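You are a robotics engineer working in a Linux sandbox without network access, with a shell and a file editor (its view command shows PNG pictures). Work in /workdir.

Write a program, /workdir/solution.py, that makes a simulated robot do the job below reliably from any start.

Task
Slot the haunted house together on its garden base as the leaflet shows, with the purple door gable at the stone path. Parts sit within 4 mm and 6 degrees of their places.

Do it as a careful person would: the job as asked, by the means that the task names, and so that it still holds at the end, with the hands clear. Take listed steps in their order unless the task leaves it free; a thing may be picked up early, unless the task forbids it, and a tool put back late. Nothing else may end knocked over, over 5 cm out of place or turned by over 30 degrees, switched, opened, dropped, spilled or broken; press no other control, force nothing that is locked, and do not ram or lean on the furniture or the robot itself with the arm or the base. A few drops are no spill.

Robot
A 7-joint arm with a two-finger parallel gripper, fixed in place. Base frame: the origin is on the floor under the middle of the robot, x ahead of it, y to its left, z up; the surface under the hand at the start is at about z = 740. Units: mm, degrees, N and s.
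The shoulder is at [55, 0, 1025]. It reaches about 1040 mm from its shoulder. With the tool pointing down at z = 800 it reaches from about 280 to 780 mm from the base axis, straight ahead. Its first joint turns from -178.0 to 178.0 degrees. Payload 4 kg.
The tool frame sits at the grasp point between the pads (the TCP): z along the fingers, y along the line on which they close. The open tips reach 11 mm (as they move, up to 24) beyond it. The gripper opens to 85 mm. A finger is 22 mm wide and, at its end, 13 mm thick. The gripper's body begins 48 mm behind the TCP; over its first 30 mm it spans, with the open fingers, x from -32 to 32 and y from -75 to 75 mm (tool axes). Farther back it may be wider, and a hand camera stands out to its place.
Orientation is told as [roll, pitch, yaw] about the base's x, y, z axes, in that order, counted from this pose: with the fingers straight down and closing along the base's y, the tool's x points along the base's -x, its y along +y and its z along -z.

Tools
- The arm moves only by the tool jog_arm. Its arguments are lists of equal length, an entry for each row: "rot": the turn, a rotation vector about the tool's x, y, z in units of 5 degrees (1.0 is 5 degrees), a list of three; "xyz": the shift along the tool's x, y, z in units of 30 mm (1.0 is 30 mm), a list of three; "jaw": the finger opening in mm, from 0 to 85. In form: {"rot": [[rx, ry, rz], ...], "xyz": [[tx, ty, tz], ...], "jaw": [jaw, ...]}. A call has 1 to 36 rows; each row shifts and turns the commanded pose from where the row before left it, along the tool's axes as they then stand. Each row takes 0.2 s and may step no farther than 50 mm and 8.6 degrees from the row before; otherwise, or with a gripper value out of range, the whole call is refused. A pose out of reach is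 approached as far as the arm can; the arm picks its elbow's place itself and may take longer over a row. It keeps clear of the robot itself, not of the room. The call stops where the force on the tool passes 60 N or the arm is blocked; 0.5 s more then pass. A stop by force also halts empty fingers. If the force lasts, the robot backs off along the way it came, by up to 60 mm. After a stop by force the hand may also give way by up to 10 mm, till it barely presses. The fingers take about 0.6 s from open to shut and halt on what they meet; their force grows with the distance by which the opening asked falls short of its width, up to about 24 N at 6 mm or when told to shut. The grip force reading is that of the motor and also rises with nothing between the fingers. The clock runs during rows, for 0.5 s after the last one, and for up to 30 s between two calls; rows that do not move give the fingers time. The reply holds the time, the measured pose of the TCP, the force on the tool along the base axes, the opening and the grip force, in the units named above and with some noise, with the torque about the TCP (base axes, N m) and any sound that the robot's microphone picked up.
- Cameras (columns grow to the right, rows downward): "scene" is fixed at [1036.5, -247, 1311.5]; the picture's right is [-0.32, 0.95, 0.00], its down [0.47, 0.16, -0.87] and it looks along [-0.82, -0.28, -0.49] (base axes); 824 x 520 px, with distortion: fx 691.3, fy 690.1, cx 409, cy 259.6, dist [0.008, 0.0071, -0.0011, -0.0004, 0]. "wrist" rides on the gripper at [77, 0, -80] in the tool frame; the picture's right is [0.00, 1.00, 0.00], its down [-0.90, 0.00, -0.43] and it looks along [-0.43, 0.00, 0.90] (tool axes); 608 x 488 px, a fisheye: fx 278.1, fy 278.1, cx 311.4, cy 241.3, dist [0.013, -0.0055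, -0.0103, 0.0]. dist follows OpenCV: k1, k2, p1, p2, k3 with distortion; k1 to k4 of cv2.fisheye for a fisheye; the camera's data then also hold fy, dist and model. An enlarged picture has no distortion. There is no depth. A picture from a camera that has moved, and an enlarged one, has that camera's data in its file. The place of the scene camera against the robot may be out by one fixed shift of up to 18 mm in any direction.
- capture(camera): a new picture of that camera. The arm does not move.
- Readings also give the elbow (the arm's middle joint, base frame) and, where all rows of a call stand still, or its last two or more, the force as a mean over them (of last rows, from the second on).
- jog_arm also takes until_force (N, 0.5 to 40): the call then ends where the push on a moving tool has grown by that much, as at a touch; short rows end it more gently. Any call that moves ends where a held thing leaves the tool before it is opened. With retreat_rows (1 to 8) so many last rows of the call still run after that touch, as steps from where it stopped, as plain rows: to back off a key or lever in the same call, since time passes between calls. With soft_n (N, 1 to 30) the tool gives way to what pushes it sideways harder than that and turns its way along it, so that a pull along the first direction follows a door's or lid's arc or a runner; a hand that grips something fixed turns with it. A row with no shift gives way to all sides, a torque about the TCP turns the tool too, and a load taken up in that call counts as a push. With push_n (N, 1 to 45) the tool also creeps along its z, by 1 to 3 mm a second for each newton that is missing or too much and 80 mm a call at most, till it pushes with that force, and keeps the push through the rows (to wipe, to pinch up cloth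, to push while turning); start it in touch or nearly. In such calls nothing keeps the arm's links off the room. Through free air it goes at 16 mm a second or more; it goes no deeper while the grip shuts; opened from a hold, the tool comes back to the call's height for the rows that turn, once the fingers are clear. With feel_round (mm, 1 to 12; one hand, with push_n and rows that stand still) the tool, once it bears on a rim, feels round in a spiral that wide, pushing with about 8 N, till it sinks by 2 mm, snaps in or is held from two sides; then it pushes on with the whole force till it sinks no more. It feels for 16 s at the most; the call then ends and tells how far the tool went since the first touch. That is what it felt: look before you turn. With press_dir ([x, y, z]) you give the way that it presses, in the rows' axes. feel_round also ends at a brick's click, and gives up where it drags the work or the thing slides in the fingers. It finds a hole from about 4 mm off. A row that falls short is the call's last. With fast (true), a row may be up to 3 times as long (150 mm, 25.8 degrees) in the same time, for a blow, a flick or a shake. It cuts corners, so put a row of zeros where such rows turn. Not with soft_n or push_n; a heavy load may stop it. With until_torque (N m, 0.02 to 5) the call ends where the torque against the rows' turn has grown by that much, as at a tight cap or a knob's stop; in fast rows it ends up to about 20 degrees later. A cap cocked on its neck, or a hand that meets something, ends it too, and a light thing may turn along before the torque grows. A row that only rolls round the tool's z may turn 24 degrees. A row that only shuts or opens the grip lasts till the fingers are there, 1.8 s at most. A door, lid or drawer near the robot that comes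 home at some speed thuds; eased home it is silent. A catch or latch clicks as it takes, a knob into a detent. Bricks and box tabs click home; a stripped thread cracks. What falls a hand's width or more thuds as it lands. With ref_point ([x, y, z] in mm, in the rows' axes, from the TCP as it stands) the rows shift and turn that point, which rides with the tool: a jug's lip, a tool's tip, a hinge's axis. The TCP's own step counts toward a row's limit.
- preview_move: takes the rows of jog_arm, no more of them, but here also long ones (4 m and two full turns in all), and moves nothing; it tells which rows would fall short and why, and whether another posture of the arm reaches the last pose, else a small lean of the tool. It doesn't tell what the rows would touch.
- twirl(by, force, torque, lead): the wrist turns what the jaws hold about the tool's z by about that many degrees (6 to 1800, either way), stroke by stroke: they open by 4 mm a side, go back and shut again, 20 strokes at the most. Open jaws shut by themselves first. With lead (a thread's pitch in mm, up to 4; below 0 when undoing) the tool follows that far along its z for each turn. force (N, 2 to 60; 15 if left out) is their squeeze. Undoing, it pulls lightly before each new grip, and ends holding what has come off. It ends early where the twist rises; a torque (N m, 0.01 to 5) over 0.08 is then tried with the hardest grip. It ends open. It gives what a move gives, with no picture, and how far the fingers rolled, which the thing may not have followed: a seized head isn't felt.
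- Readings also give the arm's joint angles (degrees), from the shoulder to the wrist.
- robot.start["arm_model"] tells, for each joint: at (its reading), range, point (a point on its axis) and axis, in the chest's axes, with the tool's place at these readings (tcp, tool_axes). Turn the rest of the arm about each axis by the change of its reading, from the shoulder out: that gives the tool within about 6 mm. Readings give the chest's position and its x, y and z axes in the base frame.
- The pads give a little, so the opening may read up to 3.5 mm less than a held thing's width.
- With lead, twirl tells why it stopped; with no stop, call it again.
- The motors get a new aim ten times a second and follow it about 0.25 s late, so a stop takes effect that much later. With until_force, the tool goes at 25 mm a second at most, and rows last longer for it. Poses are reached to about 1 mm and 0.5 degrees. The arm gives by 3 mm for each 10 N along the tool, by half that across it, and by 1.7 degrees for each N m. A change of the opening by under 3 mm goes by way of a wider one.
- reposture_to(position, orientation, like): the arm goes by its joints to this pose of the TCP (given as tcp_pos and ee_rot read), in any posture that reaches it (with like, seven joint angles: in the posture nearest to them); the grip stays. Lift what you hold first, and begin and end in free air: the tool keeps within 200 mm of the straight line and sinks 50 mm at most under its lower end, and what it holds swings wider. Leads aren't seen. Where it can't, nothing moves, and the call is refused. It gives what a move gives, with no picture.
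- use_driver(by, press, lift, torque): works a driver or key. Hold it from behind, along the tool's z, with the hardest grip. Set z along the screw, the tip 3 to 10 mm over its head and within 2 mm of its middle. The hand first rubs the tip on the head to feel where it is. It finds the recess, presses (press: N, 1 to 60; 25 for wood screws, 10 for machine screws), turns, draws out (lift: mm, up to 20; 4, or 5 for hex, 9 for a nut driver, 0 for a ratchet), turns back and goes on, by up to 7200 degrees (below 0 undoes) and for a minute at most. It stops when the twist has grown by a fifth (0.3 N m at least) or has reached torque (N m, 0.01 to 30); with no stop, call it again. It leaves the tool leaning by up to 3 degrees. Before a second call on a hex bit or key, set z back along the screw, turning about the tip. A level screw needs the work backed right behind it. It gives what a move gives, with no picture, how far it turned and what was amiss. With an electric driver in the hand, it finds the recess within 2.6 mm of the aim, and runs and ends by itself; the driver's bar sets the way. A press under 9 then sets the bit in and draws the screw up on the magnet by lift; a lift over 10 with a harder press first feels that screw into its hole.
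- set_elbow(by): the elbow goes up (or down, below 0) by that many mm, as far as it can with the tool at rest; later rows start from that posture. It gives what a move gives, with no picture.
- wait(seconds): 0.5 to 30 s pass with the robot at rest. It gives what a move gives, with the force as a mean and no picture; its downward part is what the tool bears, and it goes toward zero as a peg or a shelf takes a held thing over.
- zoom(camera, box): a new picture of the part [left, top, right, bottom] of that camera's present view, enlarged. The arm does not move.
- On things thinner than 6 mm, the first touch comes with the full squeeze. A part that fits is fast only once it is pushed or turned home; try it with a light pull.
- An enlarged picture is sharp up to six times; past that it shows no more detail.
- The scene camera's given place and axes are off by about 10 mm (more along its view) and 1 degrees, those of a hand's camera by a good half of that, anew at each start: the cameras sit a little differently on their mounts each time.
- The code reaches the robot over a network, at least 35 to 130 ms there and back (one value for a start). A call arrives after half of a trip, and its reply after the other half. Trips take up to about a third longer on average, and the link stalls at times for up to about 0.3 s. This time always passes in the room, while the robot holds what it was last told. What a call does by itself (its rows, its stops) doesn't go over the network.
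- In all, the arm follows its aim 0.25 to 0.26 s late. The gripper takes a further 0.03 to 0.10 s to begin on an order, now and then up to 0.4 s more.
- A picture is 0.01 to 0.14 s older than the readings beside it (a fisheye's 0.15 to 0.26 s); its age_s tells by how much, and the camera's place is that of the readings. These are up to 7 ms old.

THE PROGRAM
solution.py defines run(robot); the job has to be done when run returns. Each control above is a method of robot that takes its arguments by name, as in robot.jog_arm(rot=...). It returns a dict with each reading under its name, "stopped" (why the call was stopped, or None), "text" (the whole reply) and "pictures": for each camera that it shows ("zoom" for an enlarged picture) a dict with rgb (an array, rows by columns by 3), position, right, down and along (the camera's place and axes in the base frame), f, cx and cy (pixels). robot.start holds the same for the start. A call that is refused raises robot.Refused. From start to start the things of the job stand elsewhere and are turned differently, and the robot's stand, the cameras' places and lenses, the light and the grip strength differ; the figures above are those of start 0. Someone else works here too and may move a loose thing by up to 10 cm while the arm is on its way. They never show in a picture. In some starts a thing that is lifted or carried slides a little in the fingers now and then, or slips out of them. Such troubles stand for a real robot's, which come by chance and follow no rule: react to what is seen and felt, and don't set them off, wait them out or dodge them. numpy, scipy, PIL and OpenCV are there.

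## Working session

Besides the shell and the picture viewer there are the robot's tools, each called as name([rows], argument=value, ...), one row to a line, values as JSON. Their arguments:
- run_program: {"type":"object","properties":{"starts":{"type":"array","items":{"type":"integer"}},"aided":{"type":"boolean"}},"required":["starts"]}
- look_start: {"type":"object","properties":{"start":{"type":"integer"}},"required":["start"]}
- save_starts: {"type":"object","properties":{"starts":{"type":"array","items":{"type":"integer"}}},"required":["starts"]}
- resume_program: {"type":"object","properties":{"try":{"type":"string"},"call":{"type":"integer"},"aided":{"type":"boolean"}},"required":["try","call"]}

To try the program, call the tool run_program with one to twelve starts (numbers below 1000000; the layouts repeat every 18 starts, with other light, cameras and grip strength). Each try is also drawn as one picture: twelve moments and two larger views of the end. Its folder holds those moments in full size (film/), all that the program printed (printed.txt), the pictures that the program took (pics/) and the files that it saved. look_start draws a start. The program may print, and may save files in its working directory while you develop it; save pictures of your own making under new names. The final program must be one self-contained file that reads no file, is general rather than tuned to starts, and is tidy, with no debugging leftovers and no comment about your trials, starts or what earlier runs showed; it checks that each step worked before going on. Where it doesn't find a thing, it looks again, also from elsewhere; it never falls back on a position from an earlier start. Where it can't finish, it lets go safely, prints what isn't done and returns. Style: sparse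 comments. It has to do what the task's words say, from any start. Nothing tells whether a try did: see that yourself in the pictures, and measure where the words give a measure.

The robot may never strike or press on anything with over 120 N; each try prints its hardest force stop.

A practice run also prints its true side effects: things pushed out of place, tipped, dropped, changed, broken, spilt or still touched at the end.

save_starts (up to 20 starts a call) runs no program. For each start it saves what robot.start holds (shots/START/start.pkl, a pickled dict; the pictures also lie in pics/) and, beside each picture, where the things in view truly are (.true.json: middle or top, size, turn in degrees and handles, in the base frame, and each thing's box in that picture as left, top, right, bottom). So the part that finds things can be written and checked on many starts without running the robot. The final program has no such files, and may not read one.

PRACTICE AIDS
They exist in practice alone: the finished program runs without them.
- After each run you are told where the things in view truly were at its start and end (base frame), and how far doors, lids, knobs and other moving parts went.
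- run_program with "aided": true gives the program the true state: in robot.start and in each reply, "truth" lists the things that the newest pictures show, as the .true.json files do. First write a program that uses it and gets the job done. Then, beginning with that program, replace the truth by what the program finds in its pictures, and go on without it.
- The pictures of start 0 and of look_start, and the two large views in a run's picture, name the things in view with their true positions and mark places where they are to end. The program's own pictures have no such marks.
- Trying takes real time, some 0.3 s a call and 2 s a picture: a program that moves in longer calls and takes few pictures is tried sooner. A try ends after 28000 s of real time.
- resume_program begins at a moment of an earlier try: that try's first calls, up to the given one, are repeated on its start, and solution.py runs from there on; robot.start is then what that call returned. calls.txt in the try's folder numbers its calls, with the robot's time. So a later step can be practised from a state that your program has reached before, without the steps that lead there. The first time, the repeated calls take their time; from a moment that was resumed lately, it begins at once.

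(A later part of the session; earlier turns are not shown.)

```bash
cd /workdir && cat dev/vision.py
```

```text
"""Slots the haunted house together on its garden base."""
import cv2
import numpy as np
from scipy.ndimage import map_coordinates
from scipy.spatial.transform import Rotation


# ---------------------------------------------------------------- poses

def pose(at=(0, 0, 0), turn=(0, 0, 0)):
    T = np.eye(4)
    T[:3, :3] = Rotation.from_rotvec(turn, degrees=True).as_matrix()
    T[:3, 3] = at
    return T


def flat(x, y, z, yaw=0):
    return pose((x, y, z), (0, 0, yaw))


def carry(T, points):
    return np.asarray(points, float) @ T[:3, :3].T + T[:3, 3]


def inv(T):
    return np.linalg.inv(T)


def turn_of(T):
    return Rotation.from_matrix(T[:3, :3]).as_rotvec(degrees=True)


def vector_of(T):
    return np.r_[T[:3, 3], turn_of(T)]


def bearing(v):
    return np.degrees(np.arctan2(v[1], v[0]))


def wrap(angle):
    return (angle + 180) % 360 - 180


def norm(v):
    return np.linalg.norm(v, axis=-1)


# ---------------------------------------------------------------- the kit

def tint(rgb):
    """Log colour as two chroma values and a brightness."""
    r, g, b = np.moveaxis(np.log(np.asarray(rgb, np.float32) + 10), -1, 0)
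    return np.stack([r - g, b - g, (r + g + b) / 3], -1)


PALETTE = dict(green=(85, 125, 70), orange=(150, 66, 20), purple=(80, 46, 88), grey=(95, 80, 76),
               white=(150, 135, 115), bark=(55, 33, 20), rim=(82, 58, 44), slate=(55, 49, 56),
               cap=(72, 66, 70), brick=(115, 45, 30), wood=(190, 135, 88), pumpkin=(225, 100, 45), stone=(200, 188, 170))
COLOUR = {name: i for i, name in enumerate(PALETTE)}
TINTS = tint(list(PALETTE.values()))
SPREAD = np.array([0.13, 0.18, 0.45], np.float32)
UPRIGHT = pose(turn=(90, 0, 0))


def mirrored(half):
    return np.array(half + [(-x, y) for x, y in half[::-1] if x], float)


def rounded(a, b, r):
    return np.array([((a - r) * sx + r * np.cos(t), (b - r) * sy + r * np.sin(t))
                     for k, (sx, sy) in enumerate([(1, 1), (-1, 1), (-1, -1), (1, -1)])
                     for t in np.radians(90 * k + np.arange(4) * 30)])


def oblong(x0, x1, y0, y1):
    return np.array([(x0, y0), (x1, y0), (x1, y1), (x0, y1)], float)


def within(outline, points):
    a, b = outline, np.roll(outline, -1, 0)
    x, y = points[:, :1], points[:, 1:2]
    rise = np.where(b[:, 1] == a[:, 1], 1e-9, b[:, 1] - a[:, 1])
    cut = ((a[:, 1] > y) != (b[:, 1] > y)) & (x < a[:, 0] + (y - a[:, 1]) * (b[:, 0] - a[:, 0]) / rise)
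    return cut.sum(1) % 2 == 1


class Prism:
    """An anticlockwise outline drawn out from low to high along the z of its frame."""

    def __init__(self, outline, low, high, face=None, rim=None, frame=np.eye(4), holes=(), step=3.0):
        self.outline, self.low, self.high, self.frame = outline, low, high, frame
        rows, up = [], np.array([0, 0, 1.0])
        for loop in [outline] + [hole[::-1] for hole in holes]:
            for a, b in zip(loop, np.roll(loop, -1, 0)):
                length = norm(b - a)
                along = np.r_[(b - a) / length, 0]
                out = np.cross(along, up)
                n = int(round(length / step)) if length > 2 else 0
                for k in range(n):
                    for z, sign in ((low, -1), (high, 1)):
                        p = np.r_[a + (b - a) * (k + 0.5) / n, z]
                        if face:
                            rows.append([*p, *along, *-out, *up * sign, COLOUR[face], 8])
                        if rim:
                            rows.append([*p, *along, *-up * sign, *out, COLOUR[rim], high - low])
                n = max(3, int((high - low) / step)) if rim else 0
                for k in range(n):
                    for end, sign in ((a, 1), (b, -1)):
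                        p = np.r_[end, low + (high - low) * (k + 1) / (n + 1)]
                        rows.append([*p, *up, *along * sign, *out, COLOUR[rim], length])
        # A row: point, tangent, way into its surface, that surface's normal, colour and breadth.
        self.edges = placed(frame, np.array(rows, float).reshape(-1, 14))

    def hides(self, T, points, eye):
        back = inv(T @ self.frame)
        p = carry(back, points)
        ray = carry(back, eye) - p
        rise = np.where(abs(ray[:, 2]) < 1e-6, 1e-6, ray[:, 2])
        t = np.sort(np.c_[self.low - p[:, 2], self.high - p[:, 2]] / rise[:, None], 1).clip(0, 1)
        some = np.flatnonzero(t[:, 1] > t[:, 0])
        start = p[some, :2] + t[some, :1] * ray[some, :2]
        span = ((t[some, 1:] - t[some, :1]) * ray[some, :2])[:, None]
        side = np.roll(self.outline, -1, 0) - self.outline
        gap = self.outline - start[:, None]
        det = span[..., 0] * side[:, 1] - span[..., 1] * side[:, 0] + 1e-12
        u = (gap[..., 0] * side[:, 1] - gap[..., 1] * side[:, 0]) / det
        v = (gap[..., 0] * span[..., 1] - gap[..., 1] * span[..., 0]) / det
        hidden = np.zeros(len(p), bool)
        hidden[some] = ((u > 0) & (u < 1) & (v > 0) & (v < 1)).any(1) | within(self.outline, start)
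        return hidden

    def holds(self, T, points, margin):
        p = carry(inv(T @ self.frame), points)
        low, high = np.r_[self.outline.min(0), self.low], np.r_[self.outline.max(0), self.high]
        near = ((p > low - margin) & (p < high + margin)).all(1)
        outline = self.outline.astype(np.float32)
        return any(cv2.pointPolygonTest(outline, (x, y), True) > -margin for x, y in p[near, :2])


def placed(T, edges):
    moved = edges.copy()
    moved[:, :12] = (edges[:, :12].reshape(-1, 4, 3) @ T[:3, :3].T).reshape(-1, 12)
    moved[:, :3] += T[:3, 3]
    return moved


def plate(half, colour):
    return [Prism(mirrored(half), -2, 2, colour, 'rim', UPRIGHT, step=2.5)]


def tab(w):
    return [(w - 2.2, -11.5), (w, -9.3), (w, 0)]


GABLE = tab(20) + [(55, 0), (55, 62), (46.8, 70.9), (44.3, 66.6), (44.3, 35.2), (39.7, 35.2), (39.7, 75.3),
                   (37.6, 81), (0, 122)]
SIDE = [(33.1, 0), (35.6, 6), (35.6, 35.5), (40.4, 35.5), (40.4, 6), (42.9, 0), (51, 0), (51, 70)]
GHOST = tab(11) + [(17, 0), (15.7, 21.4), (22, 27.7), (23, 32.8), (20, 33.8), (15.2, 31.4), (14.3, 43.6),
                   (12.8, 47.8), (10.1, 51.4), (5.4, 54.4), (0, 55.4)]
TREE = tab(11) + [(13.8, 0), (13.7, 2), (6.9, 13.9), (6.5, 36.3), (19.9, 47.7), (25.8, 64.1), (23.7, 65.5),
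                  (16.9, 51.8), (6.4, 44.7), (6.2, 60.2), (17.9, 77), (16.7, 81), (6.1, 68.8), (6, 75.8), (0, 92)]
ROOF = [(0, 66.1), (60.6, 0), (62.8, 2.1), (0, 70.5), (-62.8, 2.1), (-60.6, 0)]
SLOTS = {'window gable': (-28, 56, 20), 'door gable': (-28, -20, 20), 'ghost': (60, -48, 11), 'tree': (68, 30, 11)}
THICK = 16.0

SHAPES = {
    'base': [Prism(rounded(100, 75, 10), -THICK, 0, 'green',
                   holes=[oblong(x - w - 1.5, x + w + 1.5, y - 3.4, y + 3.4) for x, y, w in SLOTS.values()])],
    'rack': [Prism(rounded(61, 95, 6), -THICK, 0, 'wood', step=4)],
    'window gable': plate(GABLE, 'grey'),
    'door gable': plate(GABLE, 'purple'),
    'side': plate(SIDE, 'orange'),
    'ghost': plate(GHOST, 'white'),
    'tree': plate(TREE, 'bark'),
    'roof': [Prism(np.array(ROOF), -52, 52, None, 'slate', UPRIGHT),
             Prism(oblong(-9, 9, -9, 9), 61, 94.8, None, 'brick'),
             Prism(oblong(-10, 10, -10, 10), 94.8, 97.3, 'cap')],
}


class Thing:
    """A body whose pose is kept relative to whatever it stands in."""

    def __init__(self, kind, local, parent=None):
        self.kind, self.local, self.parent = kind, local, parent
        self.prisms = SHAPES[kind]

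    @property
    def T(self):
        return self.parent.T @ self.local if self.parent else self.local

    def put(self, T, parent):
        self.local, self.parent = (inv(parent.T) @ T if parent else T), parent


def hand_shape(tool, opening, whole=False):
    """The fingers and the palm, or the whole hand with its camera, as blocks that hide things."""
    gap, tip = opening / 2, 25 - 13 * (opening / 85) ** 2
    blocks = [Prism(oblong(-34, 34, -75, 75), -120, -46)]
    if whole:
        blocks += [Prism(rounded(50, 50, 45), -350, -100), Prism(oblong(0, 100, -48, 48), -125, -68)]
    for near, far, x, z in ((0.2, 9, 12.5, tip), (5, 19, 15, tip - 3), (4, 42, 21, tip - 24)):
        blocks += [Prism(oblong(-x, x, gap + near, gap + far), -50, z),
                   Prism(oblong(-x, x, -gap - far, -gap - near), -50, z)]
    return [(block, tool) for block in blocks]


# ---------------------------------------------------------------- seeing

class Camera:
    def __init__(self):
        self.mount = np.eye(4)
        self.cast = np.zeros(3, np.float32)


class View:
    def __init__(self, picture, camera, blockers=()):
        self.picture, self.camera, self.blockers = picture, camera, list(blockers)
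        self.rgb = picture['rgb'].astype(np.float32)
        self.size = np.array(self.rgb.shape[1::-1])
        self.given = np.eye(4)
        axes = np.stack([picture['right'], picture['down'], picture['along']], 1)
        self.given[:3, :3] = Rotation.from_matrix(axes).as_matrix()
        self.given[:3, 3] = picture['position']

    @property
    def T(self):
        return self.given @ self.camera.mount

    def project(self, points, T=None):
        pic = self.picture
        q = carry(inv(self.T if T is None else T), points)
        xy = q[..., :2] / np.maximum(q[..., 2:], 1e-3)
        r2 = (xy ** 2).sum(-1, keepdims=True) + 1e-12
        if pic.get('model') == 'fisheye':
            a = np.arctan(np.sqrt(r2))
            xy = xy * a * (1 + sum(k * a ** (2 * i + 2) for i, k in enumerate(pic['dist']))) / np.sqrt(r2)
            xy = np.where(a > 1.1, 99, xy)
        elif 'dist' in pic:
            k1, k2 = pic['dist'][:2]
            xy = xy * (1 + k1 * np.minimum(r2, 1) + k2 * np.minimum(r2, 1) ** 2)
        return xy * (pic['f'], pic.get('fy', pic['f'])) + (pic['cx'], pic['cy'])

    def shows(self, uv, border=1):
        return ((uv > border) & (uv < self.size - 1 - border)).all(-1)

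    def sample(self, uv, blur=0):
        rgb = cv2.GaussianBlur(self.rgb, (0, 0), blur) if blur else self.rgb
        return np.stack([map_coordinates(rgb[..., c], [uv[..., 1], uv[..., 0]], order=1, mode='nearest')
                         for c in range(3)], -1)

    def unlike(self, rgb, colour):
        return (((tint(rgb) - self.camera.cast - TINTS[colour]) / SPREAD) ** 2).sum(-1)

    def clear(self, points, world):
        """Which points nothing hides."""
        free = np.ones(len(points), bool)
        for prism, T in self.blockers + [(p, thing.T) for thing in world for p in thing.prisms]:
            free[free] = ~prism.hides(T, points[free], self.T[:3, 3])
        return free

    def outline(self, things, world):
        """The edge samples of these things that ought to show."""
        e = np.vstack([placed(thing.T, prism.edges) for thing in things for prism in thing.prisms])
        sight = self.T[:3, 3] - e[:, :3]
        e = e[((sight * e[:, 9:12]).sum(1) > 0.03 * norm(sight)) & self.shows(self.project(e[:, :3]), 6)]
        at, across = self.across(e)
        breadth = -((self.project(e[:, :3] + e[:, 6:9] * e[:, 13:]) - at) * across).sum(1)
        e = e[breadth > 4]
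        return e[self.clear(e[:, :3] + 0.05 * e[:, 9:12] + 0.3 * e[:, 6:9], world)]

    def across(self, edges):
        """Where edge samples fall in the picture, and the way out of their surfaces."""
        at = self.project(edges[:, :3])
        along = self.project(edges[:, :3] + 0.5 * edges[:, 3:6]) - at
        out = np.c_[along[:, 1], -along[:, 0]] / (norm(along)[:, None] + 1e-9)
        inward = self.project(edges[:, :3] + 0.5 * edges[:, 6:9]) - at
        return at, out * -np.sign((out * inward).sum(1))[:, None]

    def profile(self, edges, at, out, span, step):
        """Along each sample's normal: the offsets (pixels) of steps out of its colour, and their worth."""
        n = int(span / step) + 5
        s = np.arange(-n, n + 1) * step
        rgb = self.sample(at[:, None] + s[None, :, None] * out[:, None], max(0.7, 0.6 * step))
        slope = norm(rgb[:, 2:] - rgb[:, :-2])
        level = norm(rgb[:, 2:] + rgb[:, :-2]) / 2 + 25
        unlike = self.unlike(rgb, edges[:, 12].astype(int)[:, None])
        inner, outer = unlike[:, :-6], unlike[:, 6:]
        a, b, c = slope[:, 1:-3], slope[:, 2:-2], slope[:, 3:-1]
        contrast = b / level[:, 2:-2]
        worth = contrast / (contrast + 0.15) * np.exp(-inner / 8) * np.where(outer > inner + 1, 1, 0.5)
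        worth *= (b >= a) & (b > c) & (contrast > 0.04)
        return s[3:-3] + step * np.clip((a - c) / np.minimum(2 * (a - 2 * b + c), -1e-6), -0.5, 0.5), worth

    def scale(self, edges):
        return self.picture['f'] / norm(edges[:, :3] - self.T[:3, 3])

    def match(self, edges, reach):
        """For each sample, where within reach (mm) its surface's colour ends."""
        (at, out), scale = self.across(edges), self.scale(edges)
        span = np.maximum(reach * scale, 1.5)[:, None]
        s, worth = self.profile(edges, at, out, span.max(), max(0.75, np.median(span) / 14))
        worth *= np.exp(-0.4 * (s / span) ** 2) * (abs(s) <= span + 0.4)
        best = np.arange(len(edges)), worth.argmax(1)
        return at + s[best][:, None] * out, out, scale, worth[best] > 0.1


def family(thing, world):
    return [t for t in world if thing in (t, t.parent)]


def vote(views, thing, world, spread, pivot=(0, 0, 0)):
    """Moves a thing to the pose that its edges support best; spread bounds three of the pose's six numbers."""
    hinge = thing.T @ pose(pivot)
    free = np.flatnonzero(spread)
    line = np.linspace(-1, 1, 21)
    grid = np.stack(np.meshgrid(line, line, line), -1).reshape(-1, 3)
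    support = -0.01 * norm(grid)
    for view in views:
        edges = view.outline(family(thing, world), world)
        if len(edges) < 12:
            continue
        at, out = view.across(edges)
        points = carry(inv(hinge), edges[:, :3])
        nudges = [0.05 * spread[k] * np.eye(6)[k] for k in free]
        rates = np.array([((view.project(carry(hinge @ pose(d[:3], d[3:]), points)) - at) * out).sum(1) * 20 for d in nudges])
        step = max(0.75, 0.3 * np.median(view.scale(edges)))
        _, worth = view.profile(edges, at, out, min(abs(rates).sum(0).max(), 150), step)
        width = np.maximum(0.04 * norm(rates.T) / step, 1)[:, None]
        worth = np.max([np.roll(worth, k, 1) * np.exp(-0.5 * (k / width) ** 2) for k in range(-6, 7)], 0)
        for row, rate in zip(worth, rates.T):
            support += np.interp(grid @ rate / step, np.arange(len(row)) - len(row) // 2, row, 0, 0)
    x = np.zeros(6)
    x[free] = grid[support.argmax()] * np.take(spread, free)
    thing.put(hinge @ pose(x[:3], x[3:]) @ inv(pose(pivot)), thing.parent)


def fit(views, thing, world, slack, reaches, with_mount=False):
    """Fits a thing's pose, and its parts with it, to the edges in these views.

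    slack is how far each of the pose's six numbers is trusted. Returns the share of
    the edges that were found where the fit puts them, and the pose's uncertainty.
    """
    group = family(thing, world)
    camera, first, first_mount = views[0].camera, thing.T, views[0].camera.mount
    slack = np.r_[slack, [8, 8, 8, 1.5, 1.5, 1.5] if with_mount else np.zeros(6)]
    free = np.flatnonzero(slack)
    x, doubt, share = np.zeros(12), np.zeros(12), 0.0
    for reach in reaches:
        sights = []
        for view in views:
            edges = view.outline(group, world)
            if len(edges):
                spot, out, scale, ok = view.match(edges, reach)
                sights.append((view, carry(inv(thing.T), edges[ok, :3]), spot[ok], out[ok], scale[ok], len(edges)))
        if sum(len(s[1]) for s in sights) < 12:
            share = 0.0
            break
        scale = np.concatenate([s[4] for s in sights])

        def misses(x):
            T, mount = first @ pose(x[:3], x[3:6]), first_mount @ pose(x[6:9], x[9:])
            return np.concatenate([((v.project(carry(T, p), v.given @ mount if with_mount else None) - spot)
                                    * out).sum(1) for v, p, spot, out, *_ in sights])

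        for soft in (0.6, 0.3, 0.2, 0.15):
            miss = misses(x)
            J = np.stack([(misses(x + 0.01 * np.eye(12)[k]) - miss) / 0.01 for k in free], 1)
            width = np.maximum(soft * reach * scale, 0.5)
            w = 1 / (1 + (miss / width) ** 2) ** 2
            H = J.T @ (J * w[:, None]) + np.diag(slack[free] ** -2.0)
            x[free] -= np.linalg.solve(H, J.T @ (w * miss) + x[free] / slack[free] ** 2)
        doubt[free] = np.sqrt(np.diag(np.linalg.inv(H)))
        thing.put(first @ pose(x[:3], x[3:6]), thing.parent)
        camera.mount = first_mount @ pose(x[6:9], x[9:])
        weight = np.concatenate([np.full(len(s[1]), 1 / s[5] / len(sights)) for s in sights])
        share = weight[abs(misses(x)) < np.maximum(0.45 * scale, 1.0)].sum()
    return share, doubt[:6]


def patches(kind):
    """Rows of point and colour by which a thing is known from afar; colour -1 - c means anything but c."""
    def grid(outline, step):
        low, high = outline.min(0), outline.max(0)
        xs, ys = (np.linspace(a + 4, b - 4, int((b - a) / step) + 1) for a, b in zip(low, high))
        points = np.array([(x, y) for x in xs for y in ys])
        return points[within(outline, points)]

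    def ring(a, b, z, colour):
        return [(*p, z, -1 - COLOUR[colour]) for t in np.linspace(-0.9, 0.9, 6)
                for p in ((a, t * b), (-a, t * b), (t * a, b), (t * a, -b))]

    if kind == 'base':
        rows = [(x, y, 0, COLOUR['green']) for x, y in grid(oblong(-97, 97, -72, 72), 24) if x > -10 or y > -15]
        rows += [(x, y, 0, COLOUR['pumpkin']) for x in (-80, -72, -64) for y in (-46, -53)]
        rows += [(x, y, 0, COLOUR['stone']) for x in (-32, -24) for y in (-28, -48, -68)]
        rows += ring(109, 84, 0, 'green')
    elif kind == 'rack':
        rows = [(x, y, 0, COLOUR['wood']) for x, y in grid(oblong(-59, 59, -93, 93), 26)] + ring(71, 105, 0, 'wood')
    elif kind == 'roof':
        rows = [(x, y, 70.7 - 1.09 * abs(x), COLOUR['slate']) for x, y in grid(oblong(-61, 61, -50, 50), 17)]
        rows += [(0, 0, z, COLOUR['brick']) for z in (76, 82)]
        rows += [(x, y, max(2, 70.7 - 1.09 * abs(x)), c) for x, y, _, c in ring(71, 60, 0, 'slate')]
    else:
        prism = SHAPES[kind][0]
        step = 18 if np.ptp(prism.outline[:, 0]) > 60 else 11
        rows = [(x, 0, z, prism.edges[0, 12]) for x, z in grid(prism.outline, step) if z > 12]
    return np.array(rows, float)


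def search(views, rows, centre, z, radius, cell=4.0, yaws=range(0, 360, 6)):
    """The level pose near centre at which these patches best match the pictures, and its score."""
    pad, n = int(150 / cell), int(radius / cell)
    line = np.arange(-n - pad, n + pad + 1) * cell
    ground = np.stack(np.meshgrid(line + centre[0], line + centre[1], indexing='ij'), -1)
    keys = [(int(c), 8 * round(h / 8)) for h, c in rows[:, 2:]]
    spots, likeness, maps = {}, {}, {}
    for colour, h in set(keys):
        plain = max(colour, -1 - colour)
        if h not in spots:
            points = np.dstack([ground, np.full(ground.shape[:2], z + h)])
            spots[h] = [v.project(points).astype(np.float32) for v in views]
        if plain not in likeness:
            likeness[plain] = [cv2.GaussianBlur(np.exp(-v.unlike(v.rgb, plain) / 4), (0, 0), 1.2) for v in views]
        total = sum(cv2.remap(like, uv, None, cv2.INTER_LINEAR) for like, uv in zip(likeness[plain], spots[h]))
        seen = sum(v.shows(uv) for v, uv in zip(views, spots[h]))
        maps[colour, h] = (total / np.maximum(seen, 1) * (1 if colour >= 0 else -1)).astype(np.float32)
    best = (-np.inf, None)
    for yaw in yaws:
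        score = np.zeros((2 * n + 1, 2 * n + 1), np.float32)
        for key, (i, j, _) in zip(keys, np.rint(carry(flat(0, 0, 0, yaw), rows[:, :3]) / cell).astype(int) + pad):
            score += maps[key][i:i + 2 * n + 1, j:j + 2 * n + 1]
        i, j = np.unravel_index(score.argmax(), score.shape)
        if score[i, j] > best[0]:
            best = (score[i, j], flat(*ground[i + pad, j + pad], z, yaw))
    return best[1], best[0] / (rows[:, 3] >= 0).sum()
```

```bash
cd /workdir && cat dev/task.py
```

```text
# ---------------------------------------------------------------- moving

DOWN = pose(turn=(180, 0, 0))
REACH = 730.0
GIVE = np.array([0.15, 0.15, 0.3])
TIPS = pose((0, 0, -25))


class Trouble(Exception):
    pass


def raised(T, height):
    return pose((0, 0, height)) @ T


def corners(thing):
    return np.vstack([carry(p.frame, np.c_[p.outline, np.full(len(p.outline), z)])
                      for p in thing.prisms for z in (p.low, p.high)])


class Arm:
    def __init__(self, robot):
        self.robot, self.now = robot, robot.start
        self.offset = np.zeros(3)
        self.jaw = min(85.0, self.now['opening'])
        self.aim = self.T
        model = self.now['arm_model']
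        self.shoulder = np.array([*model['point'][0][:2], 0]) + self.now['chest position']
        self.hand = norm(np.subtract(model['tcp'], model['point'][5]))
        self.lens = inv(self.T) @ View(self.now['pictures']['wrist'], None).given

    @property
    def T(self):
        """The measured pose of the tool, in the frame in which the wrist camera's place is given."""
        T = pose(self.now['tcp_pos'] + self.offset)
        T[:3, :3] = Rotation.from_euler('xyz', self.now['ee_rot'], degrees=True).as_matrix() @ np.diag([-1, 1, -1])
        return T

    def align(self, tools, lenses):
        """Separates the camera's place on the hand from the offset between the two readings."""
        A = np.vstack([np.c_[T[:3, :3], np.eye(3)] for T in tools] + [np.c_[np.zeros((3, 3)), 0.1 * np.eye(3)]])
        b = np.concatenate([L[:3, 3] - T[:3, 3] for T, L in zip(tools, lenses)] + [np.zeros(3)])
        x = np.linalg.lstsq(A, b, rcond=None)[0]
        self.lens[:3, 3] = x[:3]
        self.offset = self.offset + x[3:]
        self.aim = pose(x[3:]) @ self.aim

    def stretch(self, T):
        return norm(T[:3, 3] - self.hand * T[:3, 2] - self.shoulder)

    def twist(self, T):
        """How far the wrist is rolled from having the camera on the far side."""
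        return wrap(bearing(T[:, 1]) + 90 - bearing(T[:3, 3] - self.shoulder))

    def drawn_in(self, T, limit=REACH - 8):
        wrist = T[:3, 3] - self.hand * T[:3, 2] - self.shoulder
        excess = norm(wrist[:2]) - np.sqrt(max(limit ** 2 - wrist[2] ** 2, 0))
        return pose((*(-wrist[:2] / norm(wrist[:2]) * max(excess, 0)), 0)) @ T

    def jog(self, poses, **options):
        """Runs through these poses. Returns why it stopped, if it did."""
        for k in range(0, len(poses), 36):
            chain = [self.aim] + poses[k:k + 36]
            steps = [inv(a) @ b for a, b in zip(chain, chain[1:])]
            self.now = self.robot.jog_arm(rot=[(turn_of(s) / 5).tolist() for s in steps],
                                          xyz=[(s[:3, 3] / 30).tolist() for s in steps],
                                          jaw=[float(self.jaw)] * len(steps), **options)
            stop, self.aim = self.now['stopped'], chain[-1]
            if not stop and 'out of reach' in self.now['text']:
                stop = 'at the limit of its reach'
            if 'push_n' in options:
                self.aim = self.T @ pose(-GIVE * (self.now['contact_force'] @ self.T[:3, :3]))
            elif stop and 'as much as was asked' in stop:
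                line = np.linspace(chain[0][:3, 3], chain[-1][:3, 3], 1000)
                self.aim = pose(line[norm(line - self.T[:3, 3]).argmin()] - self.aim[:3, 3]) @ self.aim
            elif stop or norm(self.T[:3, 3] - self.aim[:3, 3]) > 8:
                self.aim = self.T
            if stop:
                return stop
        return None

    def path(self, a, b, step, eased=True):
        """Poses from a to b, rolling the way that keeps the wrist off its stop."""
        swing = self.twist(b) - self.twist(a) + wrap(bearing(b[:3, 3] - self.shoulder) - bearing(a[:3, 3] - self.shoulder))
        rest = turn_of(inv(a) @ flat(0, 0, 0, -swing) @ b)
        n = max(norm(b[:3, 3] - a[:3, 3]) / step, (abs(swing) + norm(rest)) / 8)
        n = int(n * 1.25 + 3 if eased else n + 1)
        speed = np.minimum(1, np.minimum(np.arange(n) + 0.3, np.arange(n)[::-1] + 0.1) / 1.7) if eased else np.ones(n)
        poses = []
        for t in np.cumsum(speed) / speed.sum():
            T = flat(0, 0, 0, t * swing) @ a @ pose(turn=t * rest)
            T[:3, 3] = a[:3, 3] + t * (b[:3, 3] - a[:3, 3])
            poses.append(T)
        return poses

    def follow(self, poses):
        stop = self.jog(poses + poses[-1:])
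        if stop:
            raise Trouble('the arm was ' + stop)

    def move(self, T, step=30):
        self.follow(self.path(self.aim, T, step))

    def travel(self, T):
        """Rises to the height of T and goes across, or goes across first if T is lower."""
        rise = T[2, 3] - self.aim[2, 3]
        corner = raised(self.aim, rise) if rise > 0 else raised(T, -rise)
        legs = [(self.aim, corner), (corner, T)] if abs(rise) > 4 else [(self.aim, T)]
        limit = max(REACH - 8, min(self.stretch(self.aim), REACH), min(self.stretch(T), REACH))
        self.follow([self.drawn_in(P, limit) for a, b in legs for P in self.path(a, b, 40)])

    def creep(self, T, force, step=5):
        """Goes straight to T unless something is touched first. Returns whether it was."""
        stop = self.jog(self.path(self.aim, T, step, eased=False), until_force=force)
        if stop and 'as much as was asked' not in stop:
            raise Trouble('the arm was ' + stop)
        return bool(stop)

    def settle(self, T, point=(0, 0, 0), within=0.6, tries=8):
        """Brings a point that rides with the tool to where T puts it."""
        for attempt in range(tries):
            askew = inv(T) @ self.T
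            askew[:3, 3] = 0
            goal = T if norm(turn_of(askew)) > 0.6 else T @ pose(point - carry(askew, point))
            miss = carry(self.T, point) - carry(T, point)
            if norm(turn_of(askew)) < 0.6 and norm(miss[:2]) < within * (1 + attempt / 8) and abs(miss[2]) < 1.5:
                return
            if attempt:
                slip = inv(self.aim) @ self.T
                self.aim = self.aim @ pose(0.5 * slip[:3, 3], turn_of(slip) * (abs(turn_of(slip)) > 0.33))
            if self.jog(self.path(self.aim, goal, 5, eased=False) + [goal @ pose((0, 0, 0.02))], until_force=5):
                return

    def straighten(self):
        """Leaves a posture with the shoulder thrown back or the elbow swung out."""
        joints = self.now['joint angles']
        if joints[1] < 0 or abs(joints[2]) > 50:
            way = bearing(self.T[:3, 3] - self.shoulder)
            T = flat(*self.shoulder[:2], 1080, way) @ flat(420, 0, 0) @ DOWN
            turn = Rotation.from_matrix(T[:3, :3] @ np.diag([-1, 1, -1])).as_euler('xyz', degrees=True)
            try:
                self.now = self.robot.reposture_to(position=T[:3, 3].tolist(), orientation=turn.tolist(),
                                                   like=[float(way), 15, 0, 85, 0, 80, 0])
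                self.aim = self.T
            except self.robot.Refused as refusal:
                print('Keeping the first posture:', refusal)

    def grip(self, opening):
        self.jaw = opening
        self.jog([self.aim])
        return self.now['opening']


# ---------------------------------------------------------------- the job

LEVEL = [15, 15, 0, 0, 0, 10]
COARSE = [10, 6, 3, 1.5, 1]
RACKS = [[('window gable', 75, 0), ('tree', 0, 0), ('side', -75, -12)],
         [('door gable', 75, 0), ('side', 0, -12), ('ghost', -75, 0)]]
HOUSE = flat(-28, 18, 0)
SEATS = {**{kind: [flat(x, y, 0)] for kind, (x, y, _) in SLOTS.items()},
         'roof': [HOUSE @ flat(0, 0, 55.9, yaw) for yaw in (0, 180)],
         'side': [HOUSE @ flat(x, 0, 0, yaw) for x in (-42, 42) for yaw in (90, -90)]}
STEPS = ['window gable', 'door gable', 'side', 'side', 'roof', 'ghost', 'tree']
# Height of the grasp point on a part, and the lift after which it is free of its place.
HOLD_AT = {'window gable': 100, 'door gable': 100, 'side': 66, 'roof': 94, 'ghost': 45, 'tree': 62}
FREE_AT = {'window gable': 11.5, 'door gable': 11.5, 'side': 80, 'roof': 8, 'ghost': 11.5, 'tree': 11.5}
FREE_SPOTS = {'base': [(0, 15), (30, -10), (60, -10), (85, -10), (10, -55), (-60, -55), (60, 62)],
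              'rack': [(x, y) for x in (-35, 0, 35) for y in (-50, -37, 37, 50)]}
# Fingers, knuckles, palm and camera as boxes: x, y and z ranges in the tool's frame.
HAND = np.vstack([np.stack(np.meshgrid(*(np.linspace(a, b, 2 + (b - a) // 10) for a, b in box)), -1).reshape(-1, 3)
                  for box in [((-11, 11), (-28, 28), (-20, 20)), ((-20, 20), (-62, 62), (-60, -20)),
                              ((-32, 32), (-40, 40), (-80, -48)), ((35, 95), (-45, 45), (-95, -70))]])


class Job:
    def __init__(self, robot):
        self.robot, self.arm = robot, Arm(robot)
        self.wrist, self.scene = Camera(), Camera()
        self.world, self.done = [], []
        self.base = self.held = None
        self.aligned = False

    # -- looking

    def picture(self, points=None):
        """A wrist picture: the whole view, or enlarged round these points."""
        blockers = hand_shape(self.arm.T, self.arm.now['opening'])
        if points is None:
            return View(self.robot.capture(camera='wrist')['pictures']['wrist'], self.wrist, blockers)
        whole = View(self.robot.start['pictures']['wrist'], self.wrist)
        uv = whole.project(points, self.arm.T @ self.arm.lens @ self.wrist.mount)
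        low, high = np.clip([uv.min(0), uv.max(0)], whole.size / 2 - 190, whole.size / 2 + 190)
        half = max((high - low).max() / 2 + 8, 50)
        middle = np.clip((low + high) / 2, half, whole.size - half)
        box = [int(v) for v in (*(middle - half), *(middle + half))]
        return View(self.robot.zoom(camera='wrist', box=box)['pictures']['zoom'], self.wrist, blockers)

    def side_view(self, points):
        """An enlarged picture of the base and these points from the scene camera, aligned on the base."""
        base, whole = self.base, View(self.robot.start['pictures']['scene'], self.scene)
        uv = whole.project(np.vstack([points, carry(base.T, corners(base))]))
        half = whole.size / 2 * np.clip((np.ptp(uv, axis=0) + 30) / whole.size, 1 / 6, 1).max()
        middle = np.clip((uv.min(0) + uv.max(0)) / 2, half, whole.size - half)
        reply = self.robot.zoom(camera='scene', box=[int(v) for v in (*(middle - half), *(middle + half))])
        view = View(reply['pictures']['zoom'], self.scene, hand_shape(self.arm.T, self.arm.now['opening'], True))
        if not self.aligned:
            known, self.scene.mount = base.T, np.eye(4)
            self.scene.cast = self.cast_on_lawn([view])
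            if self.find(base, [view], known[:2, 3], 45):
                self.scene.mount = inv(view.given) @ known @ inv(base.T) @ view.given
            base.local = known
        share = fit([view], base, self.world, np.zeros(6), [1.5] if self.aligned else [3, 2, 1.5, 1], with_mount=True)[0]
        print(f'  scene {share:.2f}', vector_of(self.scene.mount).round(1))  #DEBUG
        self.aligned = share > 0.5
        return [view] if self.aligned else []

    def cast_on_lawn(self, views):
        lawn = carry(self.base.T, [row[:3] for row in patches('base') if row[3] == COLOUR['green']])
        return np.median([tint(v.sample(v.project(lawn))) for v in views], (0, 1)) - TINTS[COLOUR['green']]

    def close_up(self, thing, margin=10):
        points = np.vstack([carry(t.T, corners(t)) for t in family(thing, self.world)])
        return self.picture(np.vstack([points + margin * d for d in np.r_[np.eye(3)[:2], -np.eye(3)[:2]]]))

    def signature(self, thing):
        rows = [patches(t.kind) for t in family(thing, self.world)]
        for part, some in zip(family(thing, self.world), rows):
            some[:, :3] = carry(inv(thing.T) @ part.T, some[:, :3])
        return np.vstack(rows)

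    def refine(self, thing, views, rough=True):
        for spread in (14, 5) if rough else (5,):
            vote(views, thing, self.world, [spread, spread, 0, 0, 0, 0.6 * spread])
        return fit(views, thing, self.world, LEVEL, [2, 1.5, 1, 1])[0]

    def find(self, thing, views, centre, radius):
        """Searches the views for a thing that stands on the table."""
        before = thing.T
        thing.local, score = search(views, self.signature(thing), centre, before[2, 3], radius)
        share = self.refine(thing, views)
        print(f'find {thing.kind} {score:.2f} {share:.2f}', vector_of(thing.T).round(1))  #DEBUG
        if score < 0.2 or share < 0.45:
            thing.local = before
        return thing.local is not before

    def overlook(self, centre, out, aside, twist, lean=0, height=205):
        """Takes the hand to a viewpoint, given along and across the line from the shoulder to centre."""
        ray = flat(*centre[:3], bearing(centre[:3] - self.arm.shoulder))
        T = ray @ flat(out, aside, height, twist) @ DOWN @ pose(turn=(0, lean, 0))
        self.arm.travel(self.arm.drawn_in(raised(T, max(0, self.ceiling() - T[2, 3])), REACH - 30))

    def survey(self):
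        arm, top = self.arm, 740 + THICK
        view = View(self.robot.start['pictures']['scene'], self.scene)
        base = self.base = Thing('base', search([view], patches('base'), arm.shoulder, top, 850, 8, range(0, 360, 10))[0])
        self.world.append(base)
        arm.straighten()
        for attempt in range(4):
            centre = base.T[:3, 3]
            stations = [(-110, 110, 100, 0), (-40, 0, 0, 22), (-110, -110, -100, 0)]
            wide, close, tools = [], [], []
            for station in stations[::1 if arm.twist(arm.T) > 0 else -1]:
                self.overlook(centre, *station)
                wide.append(self.picture())
                if not close:
                    base.local = search(wide, patches('base'), centre, top, 200)[0]
                close.append(self.close_up(base, 20))
                tools.append(arm.T)
            arm.align(tools, [v.given for v in close])
            base.local = search(wide, patches('base'), centre, top, 200)[0]
            self.wrist.cast = self.cast_on_lawn(close)
            share, doubt = fit(close, base, self.world, [20, 20, 15, 0, 0, 10], [16, 12, 8, 4, 2, 1, 1], with_mount=True)
            print('calib', round(share, 2), doubt.round(2), vector_of(base.T).round(2), vector_of(self.wrist.mount).round(2), arm.offset.round(2), self.wrist.cast.round(2))  #DEBUG
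            if share > 0.8:
                break
            self.wrist.mount, self.wrist.cast = np.eye(4), 0
            base.local = search(wide[-1:], patches('base'), centre, top, 250)[0]
        else:
            raise Trouble('the garden base was not found')
        top = base.T[2, 3]
        self.side_view(np.empty((0, 3)))
        for kind, load in [('rack', load) for load in RACKS] + [('roof', [])]:
            thing = Thing(kind, flat(*base.T[:2, 3], top - THICK * (kind == 'roof')))
            self.world += [thing] + [Thing(part, flat(0, y, z), thing) for part, y, z in load]
            if not self.find(thing, wide, base.T[:2, 3], 450):
                self.seek(thing, 450)

    def seek(self, thing, radius):
        """Looks for a thing from several viewpoints round its last known place."""
        centre = thing.T[:3, 3]
        for out, aside in [(-0.4, 0), (-0.3, 0.5), (-0.3, -0.5), (-0.8, 0), (0, 0.9), (0, -0.9)]:
            self.overlook(centre, out * radius, aside * radius, np.clip(self.arm.twist(self.arm.T), -90, 90), height=240)
            if self.find(thing, [self.picture()], centre, radius):
                return
        raise Trouble(f'the {thing.kind} was not found')

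    def relocate(self, thing):
        """Measures a thing on the table again. Returns whether it was about where it was expected."""
        before = thing.T
        share = self.refine(thing, [self.close_up(thing)], rough=False)
        print(f'  relocate {thing.kind} {share:.2f}', vector_of(inv(before) @ thing.T).round(2))  #DEBUG
        if share > 0.5:
            return True
        thing.local = before
        if not self.find(thing, [self.picture()], before[:2, 3], 140):
            self.seek(thing, 180)
            return False
        change = vector_of(inv(before) @ thing.T)
        return norm(change[:3]) < 6 and norm(change[3:]) < 4

    # -- planning

    def clearance(self, T, skip):
        points = carry(T, HAND)
        return not any(p.holds(t.T, points, 2.5) for t in self.world if t is not skip for p in t.prisms)

    def strain(self, T):
        """A cost that grows towards the limits of the arm's reach and of its wrist's roll."""
        stretch, twist = self.arm.stretch(T), abs(self.arm.twist(T))
        return (1.5 * max(stretch - REACH + 25, 0) + 10 * max(stretch - REACH, 0) + 50 * (stretch > REACH)
                + 0.05 * twist + 2 * max(twist - 140, 0) + 100 * max(twist - 170, 0))

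    def open_seats(self, kind):
        taken = [part.local[:3, 3] for part in self.done if part.kind == kind]
        return [seat for seat in SEATS[kind] if all(norm(seat[:3, 3] - p) > 20 for p in taken)]

    def plan(self, kind):
        """The easiest part, grasp and seat that keep the hand clear at both ends."""
        options = []
        for part in self.world:
            for seat in self.open_seats(kind) if part.kind == kind and part not in self.done else []:
                for yaw in (0, 90, 180, 270) if kind == 'roof' else (0, 180):
                    for lean in range(-32, 33, 4):
                        grasp = flat(0, 0, HOLD_AT[kind], yaw) @ DOWN @ pose(turn=(0, lean, 0))
                        take, give = part.T @ grasp, self.base.T @ seat @ grasp
                        cost = (abs(lean) * (3 if kind == 'roof' else 1) + 25 * (yaw % 180 == 90)
                                + self.strain(raised(take, 20)) + self.strain(raised(give, FREE_AT[kind] + 12)))
                        options.append((cost, part, grasp, seat, take, give))
        for cost, part, grasp, seat, take, give in sorted(options, key=lambda o: o[0]):
            if self.clearance(take, part) and self.clearance(give, part):
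                print(f'plan {kind} cost {cost:.0f}', 'lean', round(np.degrees(np.arcsin(grasp[2, 0]))), 'stretch', round(self.arm.stretch(take)), round(self.arm.stretch(give)), 'twist', round(self.arm.twist(take)), round(self.arm.twist(give)))  #DEBUG
                return part, grasp, seat
        raise Trouble(f'there is no room for the hand at the {kind}')

    def ceiling(self):
        """The tool height at which the hand and its load clear everything on the table."""
        top = max([self.base.T[2, 3] + 122] + [carry(t.T, corners(t))[:, 2].max() for t in self.world if t is not self.held])
        hang = 30 if self.held is None else self.arm.T[2, 3] - carry(self.held.T, corners(self.held))[:, 2].min()
        return top + hang + 14

    def over(self, T):
        return self.arm.drawn_in(raised(T, max(0, self.ceiling() - T[2, 3])))

    # -- handling

    def approach(self, stand, local, rise):
        """Comes down to rise above a tool pose that is given on a stand. False if the stand has been moved."""
        arm = self.arm
        arm.travel(self.over(raised(stand.T @ local, rise)))
        if not self.relocate(stand):
            return False
        goal = arm.drawn_in(raised(stand.T @ local, rise), REACH)
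        if arm.aim[2, 3] - goal[2, 3] < 8:
            return True
        if arm.creep(goal, 5):
            arm.move(raised(arm.aim, 15), 8)
        return self.relocate(stand)

    def draw_near(self, stand, T):
        """If the tool pose T on a stand is out of reach, slides the stand closer under the fingertips."""
        arm = self.arm
        if arm.stretch(T) <= REACH or stand.kind == 'roof':
            return False
        shift = arm.drawn_in(T, REACH - 6)[:3, 3] - T[:3, 3]
        spots = [flat(x, y, 0, yaw) @ DOWN @ pose(turn=(0, lean, 0)) @ TIPS for yaw in (0, 90, 180, 270) for lean in (-24, -12, 0, 12, 24)
                 for x, y in FREE_SPOTS[stand.kind]]
        spots.sort(key=lambda s: self.strain(raised(stand.T @ s, 30)) + 0.3 * norm(s[:2, 3]) + 20 * norm(s[:2, 2]))
        spot = next((s for s in spots if self.clearance(stand.T @ s, stand)), None)
        if spot is None or arm.stretch(stand.T @ spot) > REACH:
            raise Trouble(f'the {stand.kind} is out of reach')
        print('slide', stand.kind, shift.round(1), vector_of(spot @ inv(DOWN)).round())  #DEBUG
        arm.jaw = 0
        if self.approach(stand, spot, 70):
            if arm.creep(raised(stand.T @ spot, -5), 3, 4) and arm.T[2, 3] < (stand.T @ spot)[2, 3] + 6:
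                goal = pose(shift * (1 + 3 / norm(shift))) @ arm.aim
                arm.jog([arm.aim] * 4 + arm.path(arm.aim, goal, max(2, norm(shift) / 30), eased=False), push_n=6)
                stand.local = pose(shift) @ stand.local
            arm.move(raised(arm.aim, 15), 8)
            arm.travel(self.over(arm.aim))
            self.relocate(stand)
        return True

    def pick(self, kind):
        arm = self.arm
        width = 20 if kind == 'roof' else 4
        for _ in range(10):
            part, grasp, seat = self.plan(kind)
            stand = part.parent or part
            if (self.draw_near(self.base, raised(self.base.T @ seat @ grasp, FREE_AT[kind] + 12))
                    or self.draw_near(stand, raised(part.T @ grasp, 20))):
                continue
            arm.jaw = width + 28
            if self.approach(stand, inv(stand.T) @ part.T @ grasp, corners(part)[:, 2].max() - HOLD_AT[kind] + 36):
                break
        else:
            raise Trouble(f'the {kind} could not be approached')
        goal = part.T @ grasp
        if arm.creep(goal, 6):
            raise Trouble(f'something is in the way over the {kind}')
        arm.settle(goal, within=0.8, tries=5)
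        opening = arm.grip(0)
        print('  grip', opening, arm.now['gripper_force'], vector_of(inv(goal) @ arm.T).round(2))  #DEBUG
        if abs(opening - width) > 0.25 * width + 0.5:
            raise Trouble(f'the grip missed the {kind}')
        self.held, self.home = part, (part.parent, part.local)
        part.put(part.T, arm)
        part.local = self.between_pads(part.local)
        self.measure_hold(moved=False)
        arm.creep(raised(arm.aim, 17), 8, 4)
        return part, seat

    def between_pads(self, hold):
        """The nearest pose in the hand that the flat pads allow."""
        k = np.argmax(abs(hold[1, :2]))
        square = np.cross(hold[:3, k] * np.sign(hold[1, k]), (0, 1, 0))
        centre = carry(hold, (0, 0, HOLD_AT[self.held.kind]))
        return pose(centre * (1, 0, 1), np.degrees(square)) @ pose(-centre) @ hold

    def measure_hold(self, moved=True):
        """Measures where the part is in the fingers, allowing for a slide since the last look."""
        part = self.held
        if self.arm.now['opening'] < 2:
            raise Trouble(f'the {part.kind} slipped out of the fingers')
        before, points = part.T, corners(part)
        seen = carry(before, points[carry(part.local, points)[:, 0] > 5])
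        views = [self.picture(np.vstack([seen, seen - (0, 0, 15)]))] + (self.side_view(carry(before, points)) if moved else [])
        slack = [3] * 6 if part.kind == 'roof' else [0.5, 0.3, 3, 0.3, 1, 0.3] if moved else [1, 0.3, 0.05, 0.3, 0.2, 0.3]
        fits = []
        for drop in (0, 5.5, 11, 16, 21, 26, 31) if moved else (0,):
            part.put(raised(before, -drop), self.arm)
            share, doubt = fit(views, part, self.world, slack, [2.5, 1.2, 0.7, 0.5])
            fits.append((share - 0.02 * (drop > 0), part.local))
        share, part.local = max(fits, key=lambda f: f[0])
        print(f'  hold {share:.2f}', np.round([f[0] for f in fits], 2), vector_of(inv(before) @ part.T).round(2))  #DEBUG
        hook(self, 'hold')  #DEBUG
        return share

    def insert(self, part, stand, seat):
        arm, kind = self.arm, part.kind
        free, tip = FREE_AT[kind], (0, 0, corners(part)[:, 2].min())
        nudges = [0, 0, 0.8, -0.8, 1.5, -1.5, 0, 0]
        near = False
        for _ in range(14):
            near = self.relocate(stand) if near else self.approach(stand, seat @ inv(part.local), free + 12)
            if not near:
                continue
            self.measure_hold()
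            goal = stand.T @ seat @ pose((0, nudges.pop(0), 0)) @ inv(part.local)
            if arm.stretch(raised(goal, free + 3)) > REACH + 4:
                raise Trouble(f'the place of the {kind} is out of reach')
            if not arm.creep(raised(goal, free + 3), 4):
                arm.settle(raised(goal, free + 3), carry(part.local, tip))
            print('  entry', carry(inv(stand.T @ seat) @ part.T, tip).round(2), turn_of(inv(stand.T @ seat) @ part.T).round(2))  #DEBUG
            bottom = raised(arm.aim, goal[2, 3] - arm.T[2, 3])
            touched = free > 30 and arm.creep(raised(bottom, 12), 4, 3) or arm.creep(raised(bottom, -7), 4, 1.5)
            error = vector_of(inv(stand.T @ seat) @ part.T)
            print('  down', touched, error.round(2), arm.now['contact_force'])  #DEBUG
            if touched:
                near = self.relocate(stand)
                self.measure_hold()
                error = vector_of(inv(stand.T @ seat) @ part.T)
                print('  seated', near, error.round(2))  #DEBUG
                if near and norm(error[:2]) < 3 and error[2] < 4.5:
                    return
            arm.move(raised(arm.aim, goal[2, 3] + free + 12 - arm.aim[2, 3]), 8)
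            if not nudges:
                break
        raise Trouble(f'the {kind} would not go in')

    def release(self, stand, seat):
        arm, part = self.arm, self.held
        part.parent, part.local, self.held = stand, seat, None
        arm.grip(arm.now['opening'] + 20)
        arm.move(arm.drawn_in(raised(arm.aim, corners(part)[:, 2].max() - HOLD_AT[part.kind] + 40), REACH), 15)

    def check(self, part, seat):
        arm = self.arm
        across = part.T[:3, 1] * np.sign(part.T[:3, 1] @ (arm.shoulder - part.T[:3, 3]))
        arm.travel(self.over(pose(60 * across) @ arm.aim))
        self.relocate(self.base)
        share, doubt = fit([self.close_up(part)], part, self.world, [1, 1, 1, 2, 1, 1], [3, 1.5, 1, 1])
        print(f'  check {share:.2f}', doubt.round(2), vector_of(inv(seat) @ part.local).round(2))  #DEBUG
        self.done.append(part)

    def build(self):
        self.survey()
        for kind in STEPS:
            part, seat = self.pick(kind)
            self.insert(part, self.base, seat)
            self.release(self.base, seat)
            self.check(part, seat)
        self.overlook(self.base.T[:3, 3], -150, 0, 0, height=260)


def run(robot):
    job = Job(robot)
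    try:
        job.build()
    except Trouble as trouble:
        print('Not done:', trouble)
```

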